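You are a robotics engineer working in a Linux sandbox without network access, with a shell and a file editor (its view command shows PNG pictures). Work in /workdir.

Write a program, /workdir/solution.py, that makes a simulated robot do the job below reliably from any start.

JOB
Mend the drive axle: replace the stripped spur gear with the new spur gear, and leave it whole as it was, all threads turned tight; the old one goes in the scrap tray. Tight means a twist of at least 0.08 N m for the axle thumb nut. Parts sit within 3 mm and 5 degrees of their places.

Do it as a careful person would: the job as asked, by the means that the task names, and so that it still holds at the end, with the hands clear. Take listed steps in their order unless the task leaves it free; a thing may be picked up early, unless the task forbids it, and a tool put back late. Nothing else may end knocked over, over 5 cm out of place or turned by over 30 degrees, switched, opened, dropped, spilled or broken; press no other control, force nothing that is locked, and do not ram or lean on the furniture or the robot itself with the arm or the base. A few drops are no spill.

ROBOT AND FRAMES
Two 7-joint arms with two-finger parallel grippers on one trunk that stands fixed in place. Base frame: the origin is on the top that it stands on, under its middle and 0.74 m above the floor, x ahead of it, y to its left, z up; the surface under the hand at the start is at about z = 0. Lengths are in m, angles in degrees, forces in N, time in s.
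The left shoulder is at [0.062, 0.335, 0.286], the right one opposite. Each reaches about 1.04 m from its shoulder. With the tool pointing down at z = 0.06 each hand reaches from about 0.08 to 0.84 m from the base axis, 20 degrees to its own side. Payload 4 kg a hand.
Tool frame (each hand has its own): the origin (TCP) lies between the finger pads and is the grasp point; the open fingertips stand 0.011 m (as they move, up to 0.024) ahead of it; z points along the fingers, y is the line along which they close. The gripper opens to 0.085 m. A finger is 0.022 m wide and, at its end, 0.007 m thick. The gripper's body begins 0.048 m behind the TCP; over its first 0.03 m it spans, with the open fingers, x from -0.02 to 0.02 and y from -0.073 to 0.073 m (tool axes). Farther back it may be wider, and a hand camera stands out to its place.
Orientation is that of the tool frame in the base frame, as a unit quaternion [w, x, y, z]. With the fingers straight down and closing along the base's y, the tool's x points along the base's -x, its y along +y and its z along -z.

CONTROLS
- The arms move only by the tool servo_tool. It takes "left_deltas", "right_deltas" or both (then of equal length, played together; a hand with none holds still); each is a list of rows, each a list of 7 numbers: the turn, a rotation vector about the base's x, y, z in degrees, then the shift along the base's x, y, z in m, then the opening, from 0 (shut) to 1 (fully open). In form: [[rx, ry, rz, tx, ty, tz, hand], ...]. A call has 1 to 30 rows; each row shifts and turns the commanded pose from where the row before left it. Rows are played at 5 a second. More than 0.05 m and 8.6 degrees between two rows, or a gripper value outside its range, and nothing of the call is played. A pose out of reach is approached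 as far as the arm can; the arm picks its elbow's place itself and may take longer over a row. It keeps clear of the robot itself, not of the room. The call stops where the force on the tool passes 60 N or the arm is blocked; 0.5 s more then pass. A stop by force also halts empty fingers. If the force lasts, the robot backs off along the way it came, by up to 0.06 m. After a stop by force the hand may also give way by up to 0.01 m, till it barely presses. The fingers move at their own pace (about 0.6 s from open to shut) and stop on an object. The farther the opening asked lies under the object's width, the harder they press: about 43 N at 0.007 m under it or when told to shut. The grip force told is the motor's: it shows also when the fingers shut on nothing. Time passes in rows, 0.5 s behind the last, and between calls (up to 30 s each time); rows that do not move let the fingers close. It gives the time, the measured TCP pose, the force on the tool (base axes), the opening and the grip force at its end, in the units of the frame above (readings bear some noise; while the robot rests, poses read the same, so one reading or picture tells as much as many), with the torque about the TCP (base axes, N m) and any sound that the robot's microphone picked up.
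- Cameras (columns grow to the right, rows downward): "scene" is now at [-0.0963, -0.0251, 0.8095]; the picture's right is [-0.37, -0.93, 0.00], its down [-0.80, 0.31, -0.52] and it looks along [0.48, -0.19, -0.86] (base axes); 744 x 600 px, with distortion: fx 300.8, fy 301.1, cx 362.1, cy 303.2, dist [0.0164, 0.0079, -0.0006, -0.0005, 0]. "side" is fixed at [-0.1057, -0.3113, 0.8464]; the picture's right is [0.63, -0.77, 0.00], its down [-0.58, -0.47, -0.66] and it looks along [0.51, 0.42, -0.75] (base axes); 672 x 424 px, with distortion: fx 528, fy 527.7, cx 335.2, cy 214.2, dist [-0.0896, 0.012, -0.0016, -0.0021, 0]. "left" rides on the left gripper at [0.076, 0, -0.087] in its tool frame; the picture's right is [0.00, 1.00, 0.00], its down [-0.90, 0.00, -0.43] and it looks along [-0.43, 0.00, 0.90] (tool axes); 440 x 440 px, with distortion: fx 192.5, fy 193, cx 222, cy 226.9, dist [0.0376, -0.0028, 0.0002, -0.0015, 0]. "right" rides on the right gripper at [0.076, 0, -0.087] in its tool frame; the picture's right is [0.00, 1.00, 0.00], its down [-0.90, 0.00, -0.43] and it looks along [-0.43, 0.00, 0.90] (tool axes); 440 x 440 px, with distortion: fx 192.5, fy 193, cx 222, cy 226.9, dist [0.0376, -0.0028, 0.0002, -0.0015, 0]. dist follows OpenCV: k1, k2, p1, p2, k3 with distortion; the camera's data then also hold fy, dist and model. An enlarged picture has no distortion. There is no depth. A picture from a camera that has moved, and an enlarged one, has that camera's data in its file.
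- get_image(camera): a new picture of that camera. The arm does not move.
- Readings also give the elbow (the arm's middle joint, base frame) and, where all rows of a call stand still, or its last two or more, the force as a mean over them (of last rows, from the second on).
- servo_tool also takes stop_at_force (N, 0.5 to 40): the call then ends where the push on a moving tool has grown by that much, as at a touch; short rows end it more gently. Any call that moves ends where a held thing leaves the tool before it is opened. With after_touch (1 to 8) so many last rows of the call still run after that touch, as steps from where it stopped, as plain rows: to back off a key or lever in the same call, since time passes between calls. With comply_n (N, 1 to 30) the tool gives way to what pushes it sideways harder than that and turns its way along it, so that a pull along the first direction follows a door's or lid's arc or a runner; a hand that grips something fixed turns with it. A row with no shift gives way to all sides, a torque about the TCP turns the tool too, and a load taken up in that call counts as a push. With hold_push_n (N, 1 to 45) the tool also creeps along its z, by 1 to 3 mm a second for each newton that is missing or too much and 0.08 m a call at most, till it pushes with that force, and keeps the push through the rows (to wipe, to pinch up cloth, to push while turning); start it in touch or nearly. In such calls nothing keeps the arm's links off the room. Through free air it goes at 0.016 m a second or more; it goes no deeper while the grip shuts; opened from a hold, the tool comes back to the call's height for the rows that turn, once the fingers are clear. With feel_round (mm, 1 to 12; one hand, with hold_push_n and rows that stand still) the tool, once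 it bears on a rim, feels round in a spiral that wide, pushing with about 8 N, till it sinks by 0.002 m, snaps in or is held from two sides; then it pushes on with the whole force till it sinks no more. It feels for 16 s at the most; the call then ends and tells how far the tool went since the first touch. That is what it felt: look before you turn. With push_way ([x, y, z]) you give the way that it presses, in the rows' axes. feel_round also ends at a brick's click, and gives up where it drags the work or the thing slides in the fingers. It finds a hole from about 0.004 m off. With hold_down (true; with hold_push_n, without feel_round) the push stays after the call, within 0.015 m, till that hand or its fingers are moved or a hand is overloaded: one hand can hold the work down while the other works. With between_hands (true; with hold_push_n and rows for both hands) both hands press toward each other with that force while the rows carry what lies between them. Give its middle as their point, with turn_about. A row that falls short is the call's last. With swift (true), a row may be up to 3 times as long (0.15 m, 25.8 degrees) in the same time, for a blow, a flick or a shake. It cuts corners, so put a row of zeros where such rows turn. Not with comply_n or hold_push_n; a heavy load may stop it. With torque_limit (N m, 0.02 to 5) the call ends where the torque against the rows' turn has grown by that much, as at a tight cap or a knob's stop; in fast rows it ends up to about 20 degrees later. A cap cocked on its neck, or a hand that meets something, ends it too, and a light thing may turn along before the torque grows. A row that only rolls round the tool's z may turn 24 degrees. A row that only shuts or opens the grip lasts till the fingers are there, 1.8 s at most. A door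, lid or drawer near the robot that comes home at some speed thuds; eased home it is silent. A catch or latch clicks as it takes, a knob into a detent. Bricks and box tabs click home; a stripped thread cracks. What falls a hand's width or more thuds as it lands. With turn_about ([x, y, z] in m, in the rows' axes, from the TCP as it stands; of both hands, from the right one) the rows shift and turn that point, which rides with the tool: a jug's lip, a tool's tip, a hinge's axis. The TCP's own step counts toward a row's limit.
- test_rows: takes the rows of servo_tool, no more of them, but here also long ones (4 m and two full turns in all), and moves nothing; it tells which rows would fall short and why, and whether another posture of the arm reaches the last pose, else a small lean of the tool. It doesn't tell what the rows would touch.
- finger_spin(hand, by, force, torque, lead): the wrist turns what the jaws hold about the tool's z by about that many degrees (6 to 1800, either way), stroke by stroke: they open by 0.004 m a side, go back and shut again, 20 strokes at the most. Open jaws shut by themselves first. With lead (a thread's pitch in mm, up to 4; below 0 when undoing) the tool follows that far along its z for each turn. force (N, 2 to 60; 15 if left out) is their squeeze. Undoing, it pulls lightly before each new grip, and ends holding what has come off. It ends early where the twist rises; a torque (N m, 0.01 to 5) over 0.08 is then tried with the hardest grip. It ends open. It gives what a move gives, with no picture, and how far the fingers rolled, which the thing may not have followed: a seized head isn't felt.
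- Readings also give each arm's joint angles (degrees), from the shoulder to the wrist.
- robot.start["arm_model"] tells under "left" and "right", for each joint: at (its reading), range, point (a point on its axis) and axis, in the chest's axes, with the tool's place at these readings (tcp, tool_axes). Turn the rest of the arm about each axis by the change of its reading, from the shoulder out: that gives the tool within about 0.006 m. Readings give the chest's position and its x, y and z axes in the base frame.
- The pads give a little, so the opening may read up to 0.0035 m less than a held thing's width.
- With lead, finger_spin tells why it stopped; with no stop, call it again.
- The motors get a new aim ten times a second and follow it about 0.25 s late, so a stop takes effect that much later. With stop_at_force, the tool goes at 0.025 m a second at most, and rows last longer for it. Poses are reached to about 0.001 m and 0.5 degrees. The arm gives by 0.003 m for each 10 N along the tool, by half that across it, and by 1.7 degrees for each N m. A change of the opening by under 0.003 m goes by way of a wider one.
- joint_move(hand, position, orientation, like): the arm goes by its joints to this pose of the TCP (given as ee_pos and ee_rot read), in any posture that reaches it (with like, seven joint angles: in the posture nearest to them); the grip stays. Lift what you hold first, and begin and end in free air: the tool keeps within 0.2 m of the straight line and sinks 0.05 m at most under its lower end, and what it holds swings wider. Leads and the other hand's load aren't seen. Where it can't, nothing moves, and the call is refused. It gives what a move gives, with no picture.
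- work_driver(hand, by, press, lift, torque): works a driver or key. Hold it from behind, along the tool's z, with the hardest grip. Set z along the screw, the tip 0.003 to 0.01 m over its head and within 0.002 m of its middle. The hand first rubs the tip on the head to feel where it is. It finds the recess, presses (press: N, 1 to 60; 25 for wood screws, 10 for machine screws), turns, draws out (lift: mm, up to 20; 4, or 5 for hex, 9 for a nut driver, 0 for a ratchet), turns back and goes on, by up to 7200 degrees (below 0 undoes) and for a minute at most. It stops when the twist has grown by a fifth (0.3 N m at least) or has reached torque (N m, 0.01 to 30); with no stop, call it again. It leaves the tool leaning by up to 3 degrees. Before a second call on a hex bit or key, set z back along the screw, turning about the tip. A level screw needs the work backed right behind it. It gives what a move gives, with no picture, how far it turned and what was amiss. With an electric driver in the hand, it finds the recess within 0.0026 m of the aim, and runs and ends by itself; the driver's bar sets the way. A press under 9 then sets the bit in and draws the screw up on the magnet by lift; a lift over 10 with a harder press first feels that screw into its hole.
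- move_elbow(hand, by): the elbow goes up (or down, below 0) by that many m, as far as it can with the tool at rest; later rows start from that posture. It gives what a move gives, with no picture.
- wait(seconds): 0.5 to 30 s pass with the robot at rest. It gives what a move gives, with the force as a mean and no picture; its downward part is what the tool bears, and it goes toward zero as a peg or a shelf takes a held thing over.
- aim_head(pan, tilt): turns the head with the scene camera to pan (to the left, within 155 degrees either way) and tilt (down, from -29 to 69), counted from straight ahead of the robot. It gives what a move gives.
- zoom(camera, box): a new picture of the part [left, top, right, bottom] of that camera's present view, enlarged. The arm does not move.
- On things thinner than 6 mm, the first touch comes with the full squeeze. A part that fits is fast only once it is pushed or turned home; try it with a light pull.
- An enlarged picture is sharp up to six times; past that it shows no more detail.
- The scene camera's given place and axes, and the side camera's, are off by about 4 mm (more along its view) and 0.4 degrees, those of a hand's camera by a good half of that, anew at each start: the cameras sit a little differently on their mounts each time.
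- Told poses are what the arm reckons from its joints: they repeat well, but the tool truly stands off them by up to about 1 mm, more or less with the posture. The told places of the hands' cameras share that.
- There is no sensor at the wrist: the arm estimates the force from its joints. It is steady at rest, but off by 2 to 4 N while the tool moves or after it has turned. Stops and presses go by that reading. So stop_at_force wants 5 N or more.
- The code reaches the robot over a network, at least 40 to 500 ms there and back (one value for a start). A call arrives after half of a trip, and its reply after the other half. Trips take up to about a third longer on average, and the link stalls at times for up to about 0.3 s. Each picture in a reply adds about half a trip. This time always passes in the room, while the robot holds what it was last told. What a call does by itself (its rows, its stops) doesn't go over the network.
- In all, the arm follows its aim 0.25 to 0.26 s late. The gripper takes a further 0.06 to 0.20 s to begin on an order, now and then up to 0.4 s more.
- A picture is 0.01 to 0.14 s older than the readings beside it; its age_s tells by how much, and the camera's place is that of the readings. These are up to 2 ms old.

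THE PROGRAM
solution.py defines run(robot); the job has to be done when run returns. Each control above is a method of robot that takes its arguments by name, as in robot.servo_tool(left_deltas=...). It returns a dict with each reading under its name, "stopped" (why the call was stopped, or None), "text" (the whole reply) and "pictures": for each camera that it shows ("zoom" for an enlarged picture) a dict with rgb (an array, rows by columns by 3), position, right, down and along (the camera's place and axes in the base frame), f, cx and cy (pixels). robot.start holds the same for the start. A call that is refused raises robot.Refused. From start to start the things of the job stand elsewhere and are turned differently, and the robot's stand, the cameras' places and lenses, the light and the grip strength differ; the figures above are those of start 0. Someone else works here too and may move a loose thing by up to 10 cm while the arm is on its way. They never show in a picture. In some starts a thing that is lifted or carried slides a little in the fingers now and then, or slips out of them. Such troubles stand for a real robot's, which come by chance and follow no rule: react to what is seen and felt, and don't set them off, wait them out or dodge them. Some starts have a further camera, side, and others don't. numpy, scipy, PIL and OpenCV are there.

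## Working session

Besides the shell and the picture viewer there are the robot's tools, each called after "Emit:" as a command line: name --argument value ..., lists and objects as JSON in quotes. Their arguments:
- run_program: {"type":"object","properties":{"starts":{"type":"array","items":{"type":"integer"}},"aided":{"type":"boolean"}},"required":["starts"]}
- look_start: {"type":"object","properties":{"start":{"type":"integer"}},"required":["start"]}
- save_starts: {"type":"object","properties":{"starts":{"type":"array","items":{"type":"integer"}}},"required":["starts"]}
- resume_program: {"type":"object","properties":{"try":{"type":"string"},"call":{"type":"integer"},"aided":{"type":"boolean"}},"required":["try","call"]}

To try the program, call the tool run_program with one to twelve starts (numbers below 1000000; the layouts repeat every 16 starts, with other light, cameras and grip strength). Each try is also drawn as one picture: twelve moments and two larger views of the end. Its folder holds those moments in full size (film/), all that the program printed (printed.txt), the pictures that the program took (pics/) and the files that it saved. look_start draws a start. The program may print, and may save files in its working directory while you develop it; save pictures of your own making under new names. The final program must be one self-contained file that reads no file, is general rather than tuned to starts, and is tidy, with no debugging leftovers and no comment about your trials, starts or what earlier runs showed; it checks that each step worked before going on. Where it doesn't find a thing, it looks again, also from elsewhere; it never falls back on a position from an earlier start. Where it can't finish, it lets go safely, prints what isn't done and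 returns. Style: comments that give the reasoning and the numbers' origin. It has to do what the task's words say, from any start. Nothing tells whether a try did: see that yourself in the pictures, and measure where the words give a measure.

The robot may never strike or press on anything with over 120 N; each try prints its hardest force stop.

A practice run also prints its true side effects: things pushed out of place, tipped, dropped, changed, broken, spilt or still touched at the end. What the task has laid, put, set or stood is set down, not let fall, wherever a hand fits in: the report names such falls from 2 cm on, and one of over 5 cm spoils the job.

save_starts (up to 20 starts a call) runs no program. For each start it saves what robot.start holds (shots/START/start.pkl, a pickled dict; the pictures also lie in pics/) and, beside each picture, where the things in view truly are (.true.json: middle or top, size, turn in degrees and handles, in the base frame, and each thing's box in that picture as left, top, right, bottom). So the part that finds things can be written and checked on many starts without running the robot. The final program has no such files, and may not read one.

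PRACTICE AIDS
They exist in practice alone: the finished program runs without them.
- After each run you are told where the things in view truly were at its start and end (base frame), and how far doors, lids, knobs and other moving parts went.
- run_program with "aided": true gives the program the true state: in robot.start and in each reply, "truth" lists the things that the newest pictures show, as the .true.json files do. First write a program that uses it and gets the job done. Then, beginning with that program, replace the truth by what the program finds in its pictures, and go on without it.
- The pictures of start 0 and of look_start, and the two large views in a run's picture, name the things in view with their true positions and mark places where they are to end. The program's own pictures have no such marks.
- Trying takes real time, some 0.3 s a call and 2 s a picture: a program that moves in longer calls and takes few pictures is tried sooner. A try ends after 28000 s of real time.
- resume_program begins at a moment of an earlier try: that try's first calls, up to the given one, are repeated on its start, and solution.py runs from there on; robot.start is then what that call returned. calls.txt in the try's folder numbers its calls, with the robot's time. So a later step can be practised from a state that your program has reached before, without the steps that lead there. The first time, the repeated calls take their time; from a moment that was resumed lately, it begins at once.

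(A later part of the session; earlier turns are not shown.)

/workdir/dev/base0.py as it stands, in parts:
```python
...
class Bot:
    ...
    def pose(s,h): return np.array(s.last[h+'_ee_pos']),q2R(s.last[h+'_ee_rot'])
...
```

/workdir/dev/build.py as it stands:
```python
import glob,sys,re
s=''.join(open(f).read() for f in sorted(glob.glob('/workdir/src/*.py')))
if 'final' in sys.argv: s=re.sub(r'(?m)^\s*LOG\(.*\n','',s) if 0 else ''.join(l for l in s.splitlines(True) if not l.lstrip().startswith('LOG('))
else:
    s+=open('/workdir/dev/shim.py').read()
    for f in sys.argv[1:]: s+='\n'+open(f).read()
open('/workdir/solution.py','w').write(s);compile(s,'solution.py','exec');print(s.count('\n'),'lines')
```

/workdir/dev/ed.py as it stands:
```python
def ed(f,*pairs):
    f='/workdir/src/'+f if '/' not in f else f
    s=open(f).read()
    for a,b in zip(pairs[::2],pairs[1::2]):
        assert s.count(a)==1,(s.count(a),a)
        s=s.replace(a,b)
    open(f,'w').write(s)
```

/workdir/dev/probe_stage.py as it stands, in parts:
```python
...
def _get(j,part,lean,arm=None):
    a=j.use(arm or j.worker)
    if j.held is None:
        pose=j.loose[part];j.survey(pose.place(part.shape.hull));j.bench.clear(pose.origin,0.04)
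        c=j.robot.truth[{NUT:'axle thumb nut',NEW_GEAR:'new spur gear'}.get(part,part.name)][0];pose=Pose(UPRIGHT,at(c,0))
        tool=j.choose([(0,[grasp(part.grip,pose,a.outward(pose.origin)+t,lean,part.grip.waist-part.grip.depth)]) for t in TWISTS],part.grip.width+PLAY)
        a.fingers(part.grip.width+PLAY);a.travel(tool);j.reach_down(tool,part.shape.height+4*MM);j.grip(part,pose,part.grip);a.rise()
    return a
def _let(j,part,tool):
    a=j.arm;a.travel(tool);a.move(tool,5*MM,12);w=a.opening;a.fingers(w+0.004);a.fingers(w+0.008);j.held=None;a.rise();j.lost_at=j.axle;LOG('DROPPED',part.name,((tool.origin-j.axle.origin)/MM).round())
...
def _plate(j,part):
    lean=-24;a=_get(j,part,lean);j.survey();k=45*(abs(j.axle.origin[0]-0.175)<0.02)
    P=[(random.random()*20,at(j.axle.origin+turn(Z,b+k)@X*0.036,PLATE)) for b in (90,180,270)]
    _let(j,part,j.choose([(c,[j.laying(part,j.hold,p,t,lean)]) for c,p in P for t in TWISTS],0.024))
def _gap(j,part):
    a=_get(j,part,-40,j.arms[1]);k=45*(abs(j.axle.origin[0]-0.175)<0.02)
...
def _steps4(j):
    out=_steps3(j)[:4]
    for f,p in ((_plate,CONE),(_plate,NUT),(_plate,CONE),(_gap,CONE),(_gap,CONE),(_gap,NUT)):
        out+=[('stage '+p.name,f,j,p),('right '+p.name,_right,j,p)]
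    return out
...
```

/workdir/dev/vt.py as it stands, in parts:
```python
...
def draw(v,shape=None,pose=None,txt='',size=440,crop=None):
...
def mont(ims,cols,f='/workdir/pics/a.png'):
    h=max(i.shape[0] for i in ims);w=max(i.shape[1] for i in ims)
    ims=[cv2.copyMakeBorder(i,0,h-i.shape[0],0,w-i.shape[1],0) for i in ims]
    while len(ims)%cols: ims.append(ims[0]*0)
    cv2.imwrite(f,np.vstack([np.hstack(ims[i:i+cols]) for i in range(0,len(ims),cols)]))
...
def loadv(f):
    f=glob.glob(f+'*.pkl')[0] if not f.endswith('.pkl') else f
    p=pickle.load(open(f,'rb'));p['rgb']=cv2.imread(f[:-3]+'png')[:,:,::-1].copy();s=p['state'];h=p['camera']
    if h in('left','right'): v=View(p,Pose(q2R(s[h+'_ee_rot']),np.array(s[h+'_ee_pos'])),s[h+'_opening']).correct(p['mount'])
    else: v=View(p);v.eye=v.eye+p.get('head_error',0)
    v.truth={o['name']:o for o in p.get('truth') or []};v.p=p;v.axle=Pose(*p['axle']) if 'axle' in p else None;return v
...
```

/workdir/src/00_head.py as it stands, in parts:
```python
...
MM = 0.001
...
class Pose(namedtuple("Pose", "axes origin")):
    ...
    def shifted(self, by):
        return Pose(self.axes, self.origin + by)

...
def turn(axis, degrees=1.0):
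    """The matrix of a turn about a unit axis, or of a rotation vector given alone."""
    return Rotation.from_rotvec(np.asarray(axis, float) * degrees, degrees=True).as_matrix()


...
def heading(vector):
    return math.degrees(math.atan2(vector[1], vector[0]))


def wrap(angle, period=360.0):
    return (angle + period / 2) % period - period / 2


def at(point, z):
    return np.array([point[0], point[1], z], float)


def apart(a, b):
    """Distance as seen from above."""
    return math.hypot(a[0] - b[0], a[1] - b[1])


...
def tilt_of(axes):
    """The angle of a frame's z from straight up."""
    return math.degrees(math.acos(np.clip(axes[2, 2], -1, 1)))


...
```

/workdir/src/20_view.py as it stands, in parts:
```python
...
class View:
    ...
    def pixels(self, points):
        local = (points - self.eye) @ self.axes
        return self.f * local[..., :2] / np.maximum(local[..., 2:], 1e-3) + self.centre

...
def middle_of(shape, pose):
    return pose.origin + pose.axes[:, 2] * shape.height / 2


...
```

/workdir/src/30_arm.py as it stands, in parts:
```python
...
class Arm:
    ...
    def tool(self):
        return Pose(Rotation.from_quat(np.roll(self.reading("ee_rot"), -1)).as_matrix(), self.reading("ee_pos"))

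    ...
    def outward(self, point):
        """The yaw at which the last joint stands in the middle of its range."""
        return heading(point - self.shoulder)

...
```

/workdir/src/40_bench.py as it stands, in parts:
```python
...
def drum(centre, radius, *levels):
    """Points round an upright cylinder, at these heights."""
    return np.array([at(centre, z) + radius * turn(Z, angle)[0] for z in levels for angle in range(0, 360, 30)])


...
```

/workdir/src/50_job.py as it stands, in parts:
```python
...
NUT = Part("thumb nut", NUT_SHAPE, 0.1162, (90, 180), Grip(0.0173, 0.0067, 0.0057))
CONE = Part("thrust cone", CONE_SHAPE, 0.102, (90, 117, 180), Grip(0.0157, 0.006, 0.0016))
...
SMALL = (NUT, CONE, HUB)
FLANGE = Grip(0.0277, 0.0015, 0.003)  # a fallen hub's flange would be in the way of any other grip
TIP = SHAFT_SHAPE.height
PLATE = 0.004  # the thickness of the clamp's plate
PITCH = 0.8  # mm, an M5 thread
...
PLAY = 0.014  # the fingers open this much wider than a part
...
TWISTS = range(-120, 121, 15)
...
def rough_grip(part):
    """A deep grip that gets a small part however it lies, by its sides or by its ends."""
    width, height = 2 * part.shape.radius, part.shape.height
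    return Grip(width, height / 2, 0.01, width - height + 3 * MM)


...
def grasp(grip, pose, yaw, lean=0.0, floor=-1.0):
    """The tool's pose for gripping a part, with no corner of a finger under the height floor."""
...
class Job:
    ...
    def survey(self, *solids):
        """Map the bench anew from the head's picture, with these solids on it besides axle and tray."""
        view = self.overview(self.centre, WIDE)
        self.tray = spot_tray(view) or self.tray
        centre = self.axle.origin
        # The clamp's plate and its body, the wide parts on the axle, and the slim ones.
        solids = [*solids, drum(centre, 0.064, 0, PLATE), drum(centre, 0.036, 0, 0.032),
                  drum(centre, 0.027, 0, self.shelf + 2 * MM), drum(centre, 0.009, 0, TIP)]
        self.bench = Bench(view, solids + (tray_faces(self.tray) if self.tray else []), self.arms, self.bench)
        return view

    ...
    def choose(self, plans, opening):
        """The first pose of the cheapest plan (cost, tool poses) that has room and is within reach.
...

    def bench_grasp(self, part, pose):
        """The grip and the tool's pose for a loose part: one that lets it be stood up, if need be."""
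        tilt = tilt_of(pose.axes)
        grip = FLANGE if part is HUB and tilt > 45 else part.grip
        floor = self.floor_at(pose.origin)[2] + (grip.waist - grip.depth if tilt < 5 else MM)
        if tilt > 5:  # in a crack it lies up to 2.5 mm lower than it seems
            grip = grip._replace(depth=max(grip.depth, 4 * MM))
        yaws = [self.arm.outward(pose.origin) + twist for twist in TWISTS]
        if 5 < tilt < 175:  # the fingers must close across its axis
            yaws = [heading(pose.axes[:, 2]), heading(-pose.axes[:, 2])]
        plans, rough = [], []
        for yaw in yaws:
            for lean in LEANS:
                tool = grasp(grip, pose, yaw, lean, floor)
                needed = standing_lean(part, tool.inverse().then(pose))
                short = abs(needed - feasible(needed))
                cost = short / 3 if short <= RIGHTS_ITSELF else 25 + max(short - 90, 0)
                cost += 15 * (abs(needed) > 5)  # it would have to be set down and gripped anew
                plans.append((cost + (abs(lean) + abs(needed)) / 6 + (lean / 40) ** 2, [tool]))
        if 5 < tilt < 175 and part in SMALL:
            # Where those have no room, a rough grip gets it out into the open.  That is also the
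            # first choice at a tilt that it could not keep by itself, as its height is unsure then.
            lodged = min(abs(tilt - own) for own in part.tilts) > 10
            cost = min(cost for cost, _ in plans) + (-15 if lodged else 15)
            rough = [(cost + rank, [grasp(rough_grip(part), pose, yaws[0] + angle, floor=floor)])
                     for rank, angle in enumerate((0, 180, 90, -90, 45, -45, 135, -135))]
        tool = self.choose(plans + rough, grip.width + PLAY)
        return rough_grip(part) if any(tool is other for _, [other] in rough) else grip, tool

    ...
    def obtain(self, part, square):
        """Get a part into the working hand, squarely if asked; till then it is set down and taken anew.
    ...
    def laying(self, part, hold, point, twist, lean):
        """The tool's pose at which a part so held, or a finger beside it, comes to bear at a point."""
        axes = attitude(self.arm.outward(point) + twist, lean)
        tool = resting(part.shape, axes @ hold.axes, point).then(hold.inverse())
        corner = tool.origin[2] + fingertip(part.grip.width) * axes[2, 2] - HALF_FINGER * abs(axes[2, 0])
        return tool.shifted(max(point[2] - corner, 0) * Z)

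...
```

```bash
cd /workdir; for r in 24 28 3; do echo "--- $r"; awk '/===== stage/{p++} p>=1' runs/034_start$r/log.txt | grep -E "^(choose|PRINT|pick |DROPPED|=====|sighted)|TRUE thrust|force" | cut -c1-170 | head -34; done
```

```text
--- 24
===== stage thrust cone
      TRUE thrust cone [0.253, -0.185, 0.007] -98.0 0
choose left [ 253. -186.   31.] 0 [(0, -24, 0.0)] 1
      TRUE thrust cone [0.253, -0.185, 0.155] -99.0 0
choose left [277. -33.  35.] 11.8 [(120, -24, 32.9)] 1
  #112 move t 375.0 [277.7 -32.6 128.3] F [0.7, 2.6, 1.9] o 0.0155 g 41.7 j [ 49  26   9 117 -45  40 -66] | stopped in row 13 (left hand): the force on the tool changed b
DROPPED thrust cone [ 0. 36. 35.]
===== right thrust cone
      TRUE thrust cone [0.278, -0.033, 0.012] 30.0 0
sighted thrust cone [279. -33.  -0.] 1
choose left [279. -33.  33.] 0.0 [(-15, 0, 37.3)] 5
  #131 move t 406.9 [279.1 -33.4 126.1] F [-1.0, 1.6, -0.1] o 0.0445 g 0.0 j [ 55  28  -5 106   4  45  12] | stopped in row 13 (left hand): the force on the tool changed 
PRINT Trying again: something is in the hand's way.
sighted thrust cone [279. -33.  -0.] 1
choose left [282. -26.  34.] 29.3 [(-61, 40, 31.3)] 5
  #153 move t 442.0 [286.8 -26.9 117.1] F [-0.6, -0.9, -1.5] o 0.044 g 0.4 j [ 24  34  -6 121 -62  43 143] | stopped in row 15 (left hand): the force on the tool changed 
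PRINT Trying again: something is in the hand's way.
sighted thrust cone [279. -33.  -0.] 1
choose left [279. -33.  33.] 0.0 [(120, 0, 36.9)] 5
  #172 move t 474.5 [282.3 -32.4 125.5] F [-0.4, 2.4, 0.1] o 0.044 g 0.1 j [  77   30   27  108  -18   46 -103] | stopped in row 13 (left hand): the force on the tool cha
PRINT Trying again: something is in the hand's way.
sighted thrust cone [279. -33.  -0.] 1
choose left [283. -26.  34.] 29.3 [(119, -40, 31.3)] 6
  #191 move t 509.6 [286.8 -24.9 115.7] F [-0.1, 1.0, 0.8] o 0.044 g 0.1 j [ 35  34   9 122 -68  50 -32] | stopped in row 16 (left hand): the force on the tool changed by
PRINT Trying again: something is in the hand's way.
sighted thrust cone [279. -33.  -0.] 1
choose left [279. -33.  33.] 0.0 [(-45, 0, 38.2)] 8
pick thrust cone [(0.43, 90, -26), (0.37, 90, 177), (0.45, 90, -17), (0.43, 90, 162), (0.27, 113, -58), (0.27, 115, -121), (0.27, 114, -73), (0.32, 117, -107), (0.22, 0, 
pick odd 0.39 59
PRINT Trying again: the thrust cone is not to be found within reach.
sighted thrust cone [279. -33.  -0.] 1
choose left [279. -32.  35.] 23.4 [(-30, 24, 34.5)] 10
pick thrust cone [(0.28, 90, 59), (0.31, 90, -119), (0.29, 90, -105), (0.26, 90, 0), (0.25, 121, 132), (0.26, 126, 42), (0.22, 115, -89), (0.25, 117, -65), (0.21, 180, -8
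pick odd 0.45 102
--- 28
===== stage thrust cone
      TRUE thrust cone [0.294, -0.001, 0.007] -81.0 0
choose left [295.  -2.  31.] 0 [(0, -24, 0.0)] 1
      TRUE thrust cone [0.294, -0.001, 0.155] -81.0 0
choose left [ 276. -157.   35.] 0.7 [(-60, -24, 32.9)] 1
  #120 move t 384.6 [ 274.2 -160.2  127. ] F [-0.1, 3.3, 2.4] o 0.0156 g 37.4 j [ 69  52 -16  65  29  83  37] | stopped in row 14 (left hand): the force on the tool chang
DROPPED thrust cone [ -1. -37.  35.]
===== right thrust cone
      TRUE thrust cone [0.264, -0.157, 0.012] -168.0 0
sighted thrust cone [ 263. -159.    0.] 0
choose left [ 263. -159.   33.] 0.0 [(-30, 0, 33.1)] 1
pick thrust cone [(0.83, 0, -168), (0.64, 180, 92), (0.37, 90, 0), (0.36, 90, -180), (0.36, 90, -26), (0.3, 90, -16), (0.45, 118, -90), (0.42, 117, -74), (0.43, 116, -126
choose left [ 263. -157.   33.] 0.0 [(-45, 0, 33.9)] 1
pick thrust cone [(0.79, 0, -178)]
  #151 move t 428.3 [ 263.  -157.4   48.8] F [-0.7, -1.2, 0.5] o 0.0296 g 0.1 j [ 60  47 -12  88  12  46  35] | stopped in row 4 (left hand): the force on the tool change
PRINT Trying again: something is in the fingers' way.
choose left [ 263. -157.   33.] 0.0 [(-15, 0, 35.1)] 1
  #159 move t 439.5 [ 263.3 -159.8  126.1] F [-0.6, -0.8, 1.9] o 0.0435 g 0.8 j [63 40 -8 84  6 56 10] | stopped in row 14 (left hand): the force on the tool changed by a
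PRINT Trying again: something is in the hand's way.
choose left [ 263. -158.   35.] 23.4 [(-30, -24, 30.6)] 1
pick thrust cone [(0.87, 0, -143), (0.42, 90, -87), (0.35, 90, 180), (0.39, 90, 0), (0.42, 90, -103), (0.44, 180, 76), (0.33, 117, -94), (0.3, 116, -78), (0.35, 121, -94)
choose left [ 264. -156.   33.] 0.0 [(-75, 0, 35.1)] 1
  #174 move t 461.2 [ 261.4 -158.2  128.6] F [-0.9, -1.8, 2.0] o 0.0299 g 0.5 j [ 54  42 -23  84  18  58  61] | stopped in row 13 (left hand): the force on the tool chang
PRINT Trying again: something is in the hand's way.
choose left [ 263. -157.   35.] 23.4 [(-30, -24, 31.7)] 2
  #182 move t 472.8 [ 264.3 -160.1  119.5] F [1.7, -3.0, 1.9] o 0.044 g 1.2 j [70 56 -8 56 16 90 19] | stopped in row 15 (left hand): the force on the tool changed by as 
PRINT Trying again: something is in the hand's way.
choose left [ 264. -156.   33.] 0.0 [(-45, 0, 34.8)] 1
pick thrust cone [(0.82, 0, -152), (0.58, 180, 72), (0.46, 116, -90), (0.37, 116, 92), (0.35, 116, 81), (0.4, 117, -103), (0.42, 90, -18), (0.47, 90, 180), (0.41, 90, 171
choose left [ 264. -157.   33.] 0.0 [(-45, 0, 33.9)] 1
pick thrust cone [(0.79, 0, -163)]
  #202 move t 494.6 [ 263.4 -157.6   44.5] F [0.3, -2.7, 1.9] o 0.0299 g 0.0 j [ 58  48 -15  88  16  47  33] | stopped in row 6 (left hand): the force on the tool changed
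PRINT Trying again: something is in the fingers' way.
choose left [ 263. -158.   35.] 23.4 [(-60, -24, 31.9)] 1
--- 3
===== stage thrust cone
      TRUE thrust cone [0.211, -0.049, 0.007] -101.0 0
choose left [211. -50.  31.] 0 [(0, -24, 0.0)] 1
      TRUE thrust cone [0.211, -0.049, 0.154] -101.0 0
choose left [328. -32.  35.] 5.6 [(105, -24, 32.3)] 1
  #115 move t 354.6 [331.4 -30.  127.2] F [-0.7, 1.6, 0.7] o 0.0156 g 38.5 j [ 53  33  24 106 -46  55 -53] | stopped in row 13 (left hand): the force on the tool changed 
DROPPED thrust cone [ 1. 37. 35.]
===== right thrust cone
      TRUE thrust cone [0.321, -0.03, 0.012] 27.0 0
sighted thrust cone [324. -30.  -0.] 1
choose left [324. -29.  35.] 23.4 [(-45, 24, 30.8)] 3
pick thrust cone [(0.25, 90, -56), (0.27, 90, -76), (0.29, 90, -89), (0.26, 90, -161), (0.16, 0, 80), (0.24, 110, 103), (0.27, 115, 140), (0.2, 110, -90), (0.19, 121, 75)
pick odd 0.39 80
PRINT Trying again: the thrust cone is not to be found within reach.
sighted thrust cone [324. -30.  -0.] 1
choose left [324. -30.  33.] 0.0 [(120, 0, 35.1)] 3
pick thrust cone [(0.86, 0, 115), (0.58, 180, -62), (0.48, 90, -33), (0.4, 90, 150), (0.3, 90, 144), (0.39, 90, 161), (0.48, 117, 89), (0.36, 118, 72), (0.38, 114, 31), (
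choose left [321. -31.  33.] 0.0 [(120, 0, 35.1)] 4
  #175 move t 438.0 [327.8 -27.7  75.8] F [0.7, 0.1, 0.0] o 0.0297 g 0.0 j [ 69  36  24 107 -22  40 -99] | stopped in row 5 (left hand): the force on the tool changed by 
PRINT Trying again: something is in the hand's way.
choose left [321. -31.  33.] 0.0 [(0, 0, 37.3)] 8
  #183 move t 450.9 [326.2 -27.3 126.9] F [-0.3, 0.4, 3.5] o 0.0435 g 0.1 j [ 52  31  -1 101   0  49   1] | stopped in row 13 (left hand): the force on the tool changed b
PRINT Trying again: something is in the hand's way.
choose left [324. -23.  34.] 29.3 [(119, -40, 30.7)] 8
pick thrust cone [(0.72, 0, 34), (0.63, 90, -27), (0.36, 90, -17), (0.28, 90, -106), (0.27, 90, 163), (0.41, 180, 80), (0.34, 115, 76), (0.39, 119, 60), (0.37, 117, 138),
choose left [324. -24.  34.] 29.3 [(119, -40, 30.7)] 7
pick thrust cone [(0.7, 0, 61)]
pick odd 0.74 0
  #203 move t 478.6 [323.8 -25.2  50.6] F [0.1, 1.1, -0.1] o 0.0291 g 0.1 j [ 30  44   5 119 -75  45 -24] | stopped in row 4 (left hand): the force on the tool changed by
PRINT Trying again: something is in the fingers' way.
choose left [321. -31.  33.] 0.0 [(-30, 0, 37.4)] 6
pick thrust cone [(0.24, 118, -105), (0.23, 119, -89), (0.2, 116, -62), (0.22, 118, -73), (0.22, 90, 13), (0.2, 90, -2), (0.2, 90, -15), (0.19, 90, -167), (0.12, 180, 88)
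pick odd 0.28 79
sighted thrust cone [324. -30.  -0.] 1
```

View /workdir/runs/034_start24/film.png

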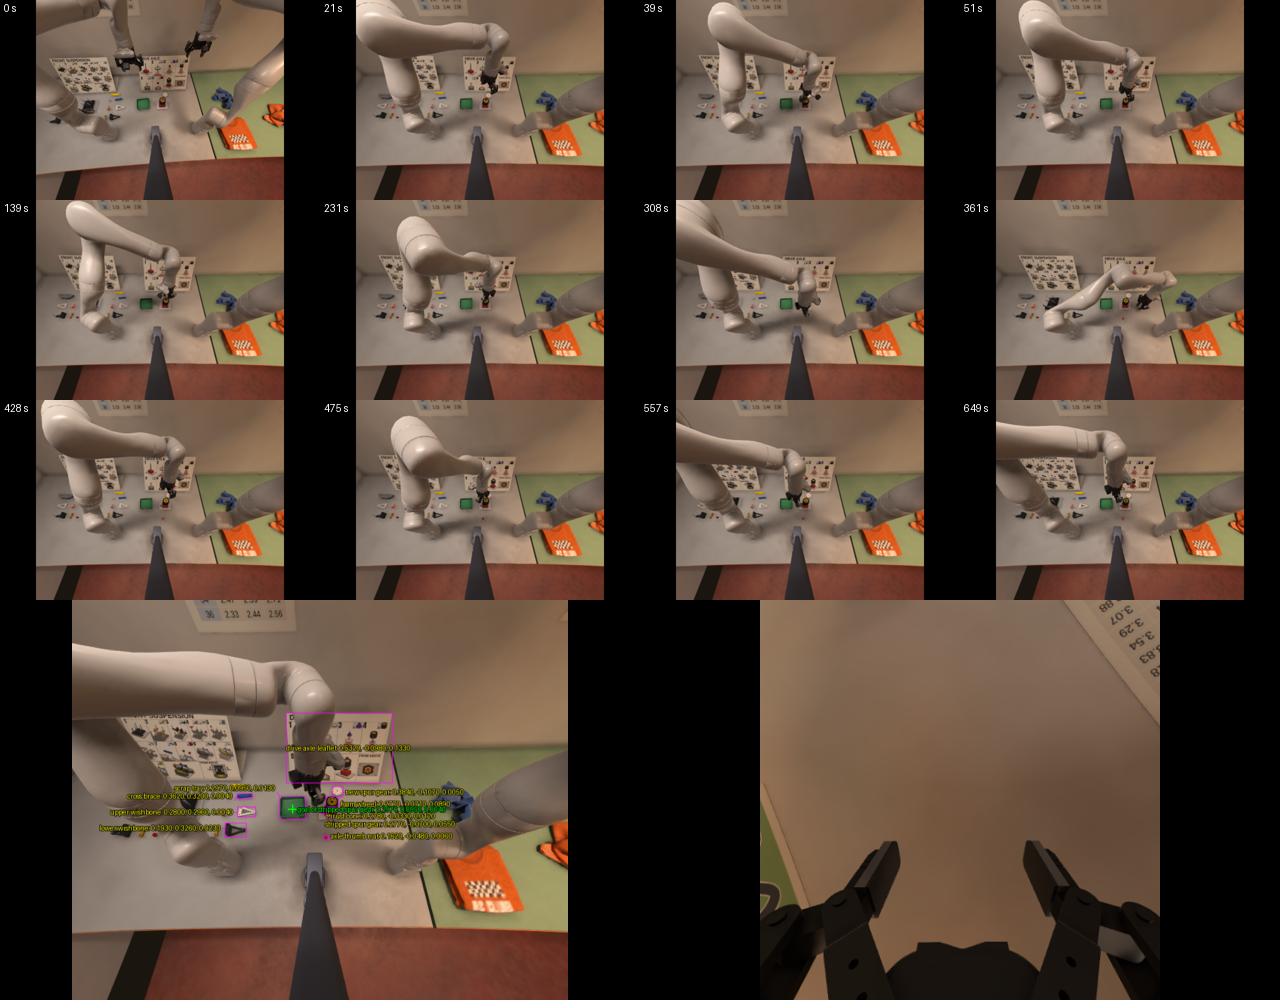

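```bash
cd /workdir; ls runs/034_start3/ | grep -E "study.png|above.png" | head -20; ls runs/034_start28/ | grep -E "study.png|above.png"; cat dev/vt.py | head -40
```

```text
v136_study.png
v140_view_from_above.png
v143_view_from_above.png
v146_view_from_above.png
v149_view_from_above.png
v152_view_from_above.png
v172_study.png
v193_study.png
v198_study.png
v213_study.png
v227_study.png
v231_view_from_above.png
v246_study.png
v260_study.png
v141_study.png
v146_study.png
v169_study.png
v192_study.png
v197_study.png
import pickle,glob,sys,time
for f in sorted(glob.glob('/workdir/src/*.py')): exec(compile(open(f).read(),f,'exec'))
def q2R(q): return Rotation.from_quat([q[1],q[2],q[3],q[0]]).as_matrix()
def load(f,h='right'):
    p=pickle.load(open(f,'rb'));s=p.get('state')
    v=View(p,Pose(q2R(s[h+'_ee_rot']),np.array(s[h+'_ee_pos'])),s[h+'_opening']) if s else View(p)
    v.truth={o['name']:o for o in p.get('truth') or []};return v
def draw(v,shape=None,pose=None,txt='',size=440,crop=None):
    im=(255*(v.rgb[:,:,::-1]/255.)**0.7).astype('uint8');o=np.zeros(2)
    if crop:
        c=np.clip(v.pixels(middle_of(shape,pose)),crop,v.size-crop).astype(int);o=c-crop;im=im[o[1]:o[1]+2*crop,o[0]:o[0]+2*crop]
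    k=size/im.shape[1];im=cv2.resize(im,None,fx=k,fy=k,interpolation=cv2.INTER_CUBIC if k>1 else cv2.INTER_AREA)
    if shape is not None:
        _,px,n,w=v.expected(shape,pose)
        if len(px):
            c=v.nearest_edges(px,n,1.0)[1]
            for p,ci in zip(px,c): cv2.circle(im,tuple(np.round(((p-o+.5)*k-.5)*16).astype(int).tolist()),16,(0,255,0) if ci>.4 else (255,0,0),-1,cv2.LINE_AA,4)
    cv2.putText(im,txt,(3,14),0,0.45,(0,0,0),3);cv2.putText(im,txt,(3,14),0,0.45,(0,255,255),1);return im
def mont(ims,cols,f='/workdir/pics/a.png'):
    h=max(i.shape[0] for i in ims);w=max(i.shape[1] for i in ims)
    ims=[cv2.copyMakeBorder(i,0,h-i.shape[0],0,w-i.shape[1],0) for i in ims]
    while len(ims)%cols: ims.append(ims[0]*0)
    cv2.imwrite(f,np.vstack([np.hstack(ims[i:i+cols]) for i in range(0,len(ims),cols)]))
np.set_printoptions(precision=2,suppress=True,linewidth=180)
LOG=print
def loadv(f):
    f=glob.glob(f+'*.pkl')[0] if not f.endswith('.pkl') else f
    p=pickle.load(open(f,'rb'));p['rgb']=cv2.imread(f[:-3]+'png')[:,:,::-1].copy();s=p['state'];h=p['camera']
    if h in('left','right'): v=View(p,Pose(q2R(s[h+'_ee_rot']),np.array(s[h+'_ee_pos'])),s[h+'_opening']).correct(p['mount'])
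    else: v=View(p);v.eye=v.eye+p.get('head_error',0)
    v.truth={o['name']:o for o in p.get('truth') or []};v.p=p;v.axle=Pose(*p['axle']) if 'axle' in p else None;return v
def views_for(run,tag):
    out=[];last=None
    for l in open(f'runs/{run}/log.txt'):
        if ' zoom ' in l: last=int(l.split()[0][1:])
        elif l.startswith(tag): out.append(f'runs/{run}/v{last:03d}_')
    return out
```

```bash
cd /workdir; cat > /tmp/t.py <<'EOF'
exec(open('/workdir/dev/vt.py').read())
ims=[]
for n in (140,143,149):
    v=loadv(f'runs/034_start3/v{n}_')
    for z in (0.005,0.032):
        g=np.stack([*np.mgrid[75:-75:-0.4,75:-75:-0.4]*MM,np.full((375,375),z)],-1)+v.axle.origin
        im=cv2.remap((255*(v.rgb[:,:,::-1]/255.)**0.6).astype('uint8'),v.pixels(g).astype('float32'),None,cv2.INTER_CUBIC)
        for k in range(-60,61,20):
            p=int(187.5-k/0.4);cv2.line(im,(p,0),(p,8),(0,255,255));cv2.line(im,(0,p),(8,p),(0,255,255))
            for m in range(-60,61,20): cv2.circle(im,(p,int(187.5-m/0.4)),1,(0,255,255))
        ims.append(im)
ims=ims[::2]+ims[1::2]+[draw(loadv(f'runs/034_start3/v{n}_'),size=375) for n in (172,193,198)]
mont(ims,3)
EOF
python /tmp/t.py
```

```text
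(no output)
```

View /workdir/pics/a.png

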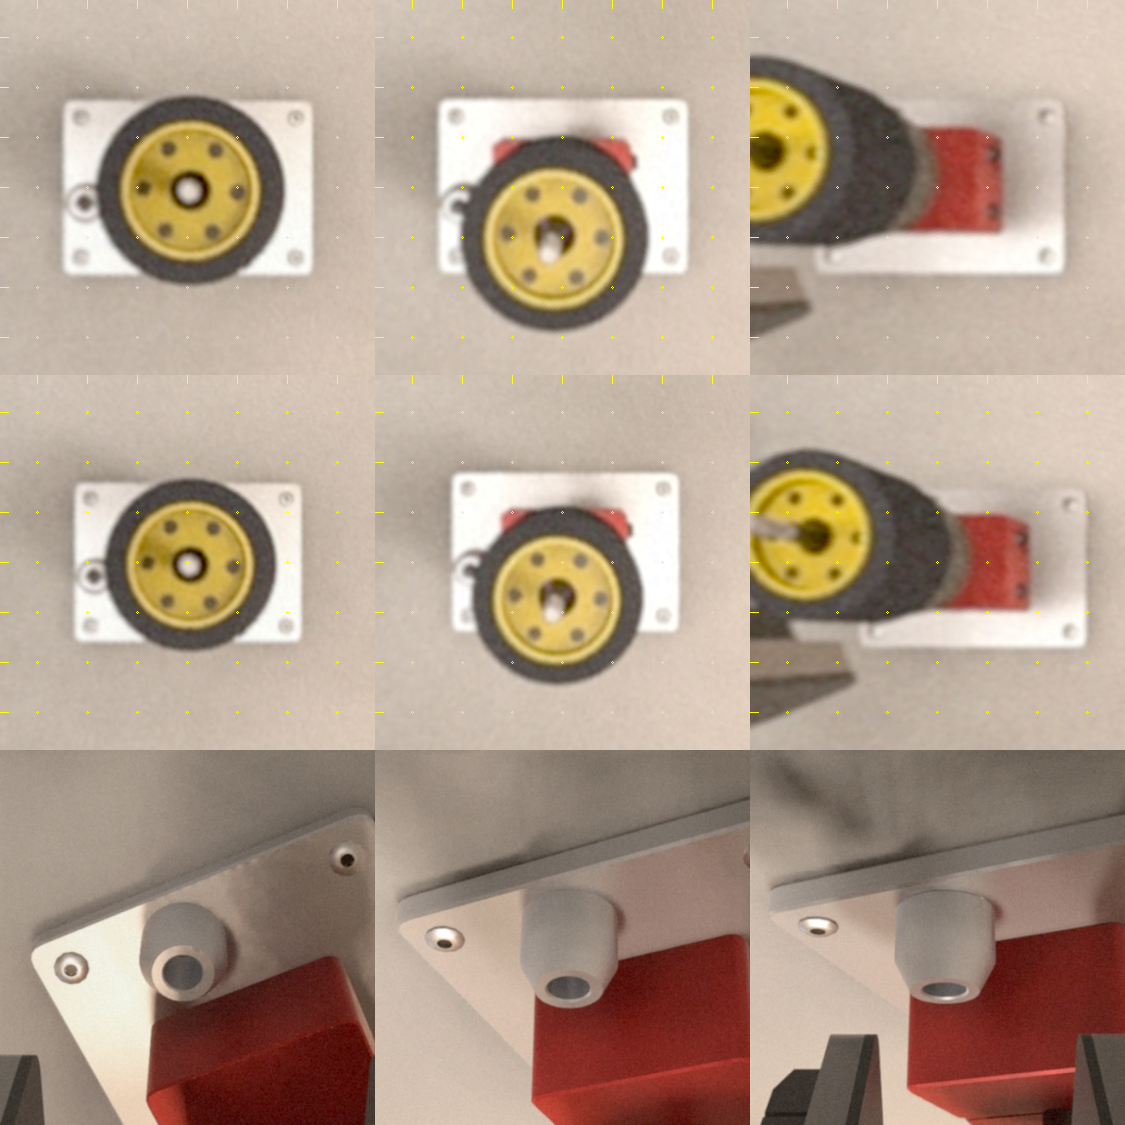

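```bash
cd /workdir; cat > /tmp/e.py <<'EOF'
import sys; sys.path.insert(0,'/workdir/dev')
from ed import ed
ed('50_job.py',
'''PLATE = 0.004 ''','''PLATE = 0.005 ''',
'''        tilt = tilt_of(pose.axes)
        grip = FLANGE if''','''        if part in SMALL and apart(middle_of(part.shape, pose), self.axle.origin) < 0.055:
            return rough_grip(part), self.clamp_grasp(part, pose)
        tilt = tilt_of(pose.axes)
        grip = FLANGE if''',
'''    def bench_grasp(self, part, pose):''','''    def clamp_grasp(self, part, pose):
        """By the clamp, the hand passes the wheel only leaning away and with the part at the pads' inner edge.

        The fingertips aim between bench and plate, since the part may lie on either.
        """
        grip, bearing = rough_grip(part), heading(middle_of(part.shape, pose) - self.axle.origin)
        tools = [grasp(grip, pose, bearing + angle, -12, PLATE / 2) for angle in (0, -15, 15)]
        plans = [(10 * rank, [tool.shifted(6 * MM * at(tool.axes[:, 0], 0))]) for rank, tool in enumerate(tools)]
        return self.choose(plans, grip.width + PLAY)

    def bench_grasp(self, part, pose):''',
'''[*solids, drum(centre, 0.064, 0, PLATE), drum(centre, 0.036, 0, 0.032),''','''[*solids, drum(centre, 0.064, 0, PLATE), drum(centre, 0.033, 0, 0.032),''')
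ed('/workdir/dev/probe_stage.py','''    lean=-24;a=_get(j,part,lean);j.survey();k=45*(abs(j.axle.origin[0]-0.175)<0.02)
    P=[(random.random()*20,at(j.axle.origin+turn(Z,b+k)@X*0.036,PLATE)) for b in (90,180,270)]
    _let(j,part,j.choose([(c,[j.laying(part,j.hold,p,t,lean)]) for c,p in P for t in TWISTS],0.024))
''','''    j.obtain(part,True);a=j.arm;lean=random.choice([-12,-35,-40])
    P=[]
    for _ in range(20):
        b=random.uniform(0,360);p=at(j.axle.origin+turn(Z,b)@X*random.uniform(0.04,0.052),PLATE+0.004)
        P.append(j.laying(part,j.hold,p,wrap(b-a.outward(p)),lean))
    _let(j,part,next(filter(a.reaches,P)))
''','((_plate,CONE),(_plate,NUT),(_plate,CONE),(_gap,CONE),(_gap,CONE),(_gap,NUT))','((_plate,CONE),(_plate,NUT),(_plate,CONE),(_plate,NUT),(_gap,CONE),(_gap,CONE))')
EOF
python /tmp/e.py && python dev/build.py dev/probe_stage.py
```

```text
1790 lines
```

Emit:
run_program --starts '[0,24,28,3]' --aided true

```text
start 0: the program ran to its end; ended at 1380 s after 696 calls; force stops 0; side effects: none; picture: runs/035_start0/film.png
truly, at the start (base frame, m): new spur gear middle [0.26, 0.032, 0.005], turned 86.0 degrees; foam wheel middle [0.377, -0.07, 0.089], turned -90.0 degrees; thrust cone middle [0.377, -0.07, 0.109], turned -90.0 degrees; axle thumb nut middle [0.377, -0.07, 0.122], turned -90.0 degrees; stripped spur gear middle [0.377, -0.07, 0.055], turned -90.0 degrees; scrap top [0.397, 0.095, 0.004], turned -87.0 degrees; drive axle leaflet middle [0.609, -0.025, 0.133], turned -98.0 degrees; scrap tray middle [0.397, 0.095, 0.013], turned -87.0 degrees; upper wishbone middle [0.38, 0.296, 0.004], turned -94.0 degrees; lower wishbone middle [0.293, 0.326, 0.023], turned -87.0 degrees; cross brace middle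 [0.462, 0.32, 0.004], turned -85.0 degrees
truly, at the end (base frame, m): new spur gear middle [0.26, 0.032, 0.005], turned 86.0 degrees; foam wheel middle [0.377, -0.07, 0.089], turned -90.0 degrees; thrust cone middle [0.242, -0.203, 0.007], turned 95.0 degrees; axle thumb nut middle [0.29, 0.106, 0.006], turned 166.0 degrees; stripped spur gear middle [0.377, -0.07, 0.055], turned -90.0 degrees; scrap top [0.397, 0.095, 0.004], turned -87.0 degrees; scrap tray middle [0.397, 0.095, 0.013], turned -87.0 degrees
The axle is mended and the stripped gear lies in the scrap tray.

start 24: the program ran to its end; ended at 1197 s after 1105 calls; force stops 0; side effects: none; picture: runs/035_start24/film.png
truly, at the start (base frame, m): new spur gear middle [0.384, -0.107, 0.005], turned 16.0 degrees; foam wheel middle [0.277, -0.07, 0.089], turned -90.0 degrees; thrust cone middle [0.277, -0.07, 0.109], turned -90.0 degrees; axle thumb nut middle [0.277, -0.07, 0.122], turned -90.0 degrees; stripped spur gear middle [0.277, -0.07, 0.055], turned -90.0 degrees; scrap top [0.297, 0.095, 0.004], turned -87.0 degrees; drive axle leaflet middle [0.532, -0.098, 0.133], turned -91.0 degrees; scrap tray middle [0.297, 0.095, 0.013], turned -87.0 degrees; upper wishbone middle [0.28, 0.296, 0.004], turned -94.0 degrees; cross brace middle [0.362, 0.32, 0.004], turned -85.0 degrees; bumper plate middle [0.414, 0.355, 0.004], turned -93.0 degrees; lower wishbone middle [0.193, 0.326, 0.023], turned -87.0 degrees; kingpin spring middle [0.352, 0.395, 0.006], turned -90.0 degrees
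truly, at the end (base frame, m): new spur gear middle [0.384, -0.107, 0.005], turned 16.0 degrees; drive hub middle [0.277, -0.07, 0.07], turned -90.0 degrees; foam wheel middle [0.277, -0.07, 0.089], turned -90.0 degrees; thrust cone middle [0.325, -0.091, 0.008], turned -100.0 degrees; axle thumb nut middle [0.161, -0.047, 0.006], turned -136.0 degrees; stripped spur gear middle [0.277, -0.07, 0.055], turned -90.0 degrees; scrap top [0.297, 0.095, 0.004], turned -87.0 degrees; scrap tray middle [0.297, 0.095, 0.013], turned -87.0 degrees; drive axle leaflet middle [0.532, -0.098, 0.133], turned -91.0 degrees; upper wishbone middle [0.28, 0.296, 0.004], turned -94.0 degrees; lower wishbone middle [0.193, 0.326, 0.023], turned -87.0 degrees; cross brace middle [0.362, 0.32, 0.004], turned -85.0 degrees
Trying again: the thrust cone is not to be found within reach.
Trying again: the thrust cone is not to be found within reach.
Trying again: the thrust cone is not to be found within reach.
Trying again: the thrust cone is not to be found within reach.
Trying again: the thrust cone is not to be found within reach.
Stopped: the thrust cone is not to be found within reach. Not done: right thrust cone; stage thumb nut; right thumb nut; stage thrust cone; right thrust cone; stage thumb nut; right thumb nut; stage thrust cone; right thrust cone; stage thrust cone; right thrust cone.

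start 28: the program ran to its end; ended at 533 s after 256 calls; force stops 0; side effects: none; picture: runs/035_start28/film.png
truly, at the start (base frame, m): new spur gear middle [0.304, -0.244, 0.005], turned 160.0 degrees; foam wheel middle [0.277, -0.12, 0.089], turned -90.0 degrees; thrust cone middle [0.277, -0.12, 0.109], turned -90.0 degrees; axle thumb nut middle [0.277, -0.12, 0.122], turned -90.0 degrees; stripped spur gear middle [0.277, -0.12, 0.055], turned -90.0 degrees; scrap top [0.183, -0.185, 0.004], turned -164.0 degrees; drive axle leaflet middle [0.538, -0.105, 0.133], turned -93.0 degrees; blue pit towel middle [0.291, -0.687, 0.021], its own corners [[0.255, -0.649, 0.001], [0.205, -0.758, 0.002], [0.441, -0.692, 0.001], [0.302, -0.578, 0.001]], 26% lying open
truly, at the end (base frame, m): new spur gear middle [0.304, -0.244, 0.005], turned 160.0 degrees; foam wheel middle [0.277, -0.12, 0.089], turned -90.0 degrees; thrust cone middle [0.233, -0.1, 0.008], turned -87.0 degrees; axle thumb nut middle [0.179, -0.048, 0.006], turned -133.0 degrees; stripped spur gear middle [0.277, -0.12, 0.055], turned -90.0 degrees; scrap top [0.18, -0.185, 0.004], turned -168.0 degrees; scrap tray middle [0.18, -0.185, 0.013], turned -168.0 degrees; drive axle leaflet middle [0.538, -0.105, 0.133], turned -93.0 degrees
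Trying again: something is in the fingers' way.
Trying again: something is in the fingers' way.
Trying again: something is in the fingers' way.
Trying again: something is in the fingers' way.
Trying again: something is in the fingers' way.
Stopped: something is in the fingers' way. Not done: right thrust cone; stage thumb nut; right thumb nut; stage thrust cone; right thrust cone; stage thumb nut; right thumb nut; stage thrust cone; right thrust cone; stage thrust cone; right thrust cone.

start 3: the program ran to its end; ended at 1534 s after 900 calls; force stops 0; side effects: none; picture: runs/035_start3/film.png
truly, at the start (base frame, m): new spur gear middle [0.35, -0.268, 0.005], turned 35.0 degrees; foam wheel middle [0.327, -0.07, 0.089], turned -90.0 degrees; thrust cone middle [0.327, -0.07, 0.109], turned -90.0 degrees; axle thumb nut middle [0.327, -0.07, 0.122], turned -90.0 degrees; stripped spur gear middle [0.327, -0.07, 0.055], turned -90.0 degrees; scrap top [0.347, 0.095, 0.004], turned -87.0 degrees; drive axle leaflet middle [0.561, 0.039, 0.133], turned -85.0 degrees; scrap tray middle [0.347, 0.095, 0.013], turned -87.0 degrees; upper wishbone middle [0.33, 0.296, 0.004], turned -94.0 degrees; cross brace middle [0.412, 0.32, 0.004], turned -85.0 degrees
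truly, at the end (base frame, m): new spur gear middle [0.35, -0.268, 0.005], turned 35.0 degrees; foam wheel middle [0.327, -0.07, 0.089], turned -90.0 degrees; thrust cone middle [0.436, -0.226, 0.008], turned -108.0 degrees; axle thumb nut middle [0.211, -0.049, 0.006], turned 83.0 degrees; stripped spur gear middle [0.327, -0.07, 0.055], turned -90.0 degrees; scrap top [0.336, 0.092, 0.004], turned -90.0 degrees; drive axle leaflet middle [0.571, 0.04, 0.133], turned -84.0 degrees; scrap tray middle [0.336, 0.092, 0.013], turned -90.0 degrees
Trying again: the thumb nut is not to be found within reach.
Trying again: the arm did not get there (stopped in row 6 (left hand): the held thing left the tool; the commanded pose is now the measured one).
Trying again: the arm did not get there (stopped in row 15 (right hand): the held thing left the tool; the commanded pose is now the measured one).
Trying again: something is in the fingers' way.
Trying again: something is in the fingers' way.
Trying again: something is in the fingers' way.
Trying again: something is in the fingers' way.
Stopped: the arm did not get there (stopped in row 2 (left hand): the held thing left the tool; the commanded pose is now the measured one). Not done: right thrust cone.
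Trying again: the thrust cone slipped out.
```

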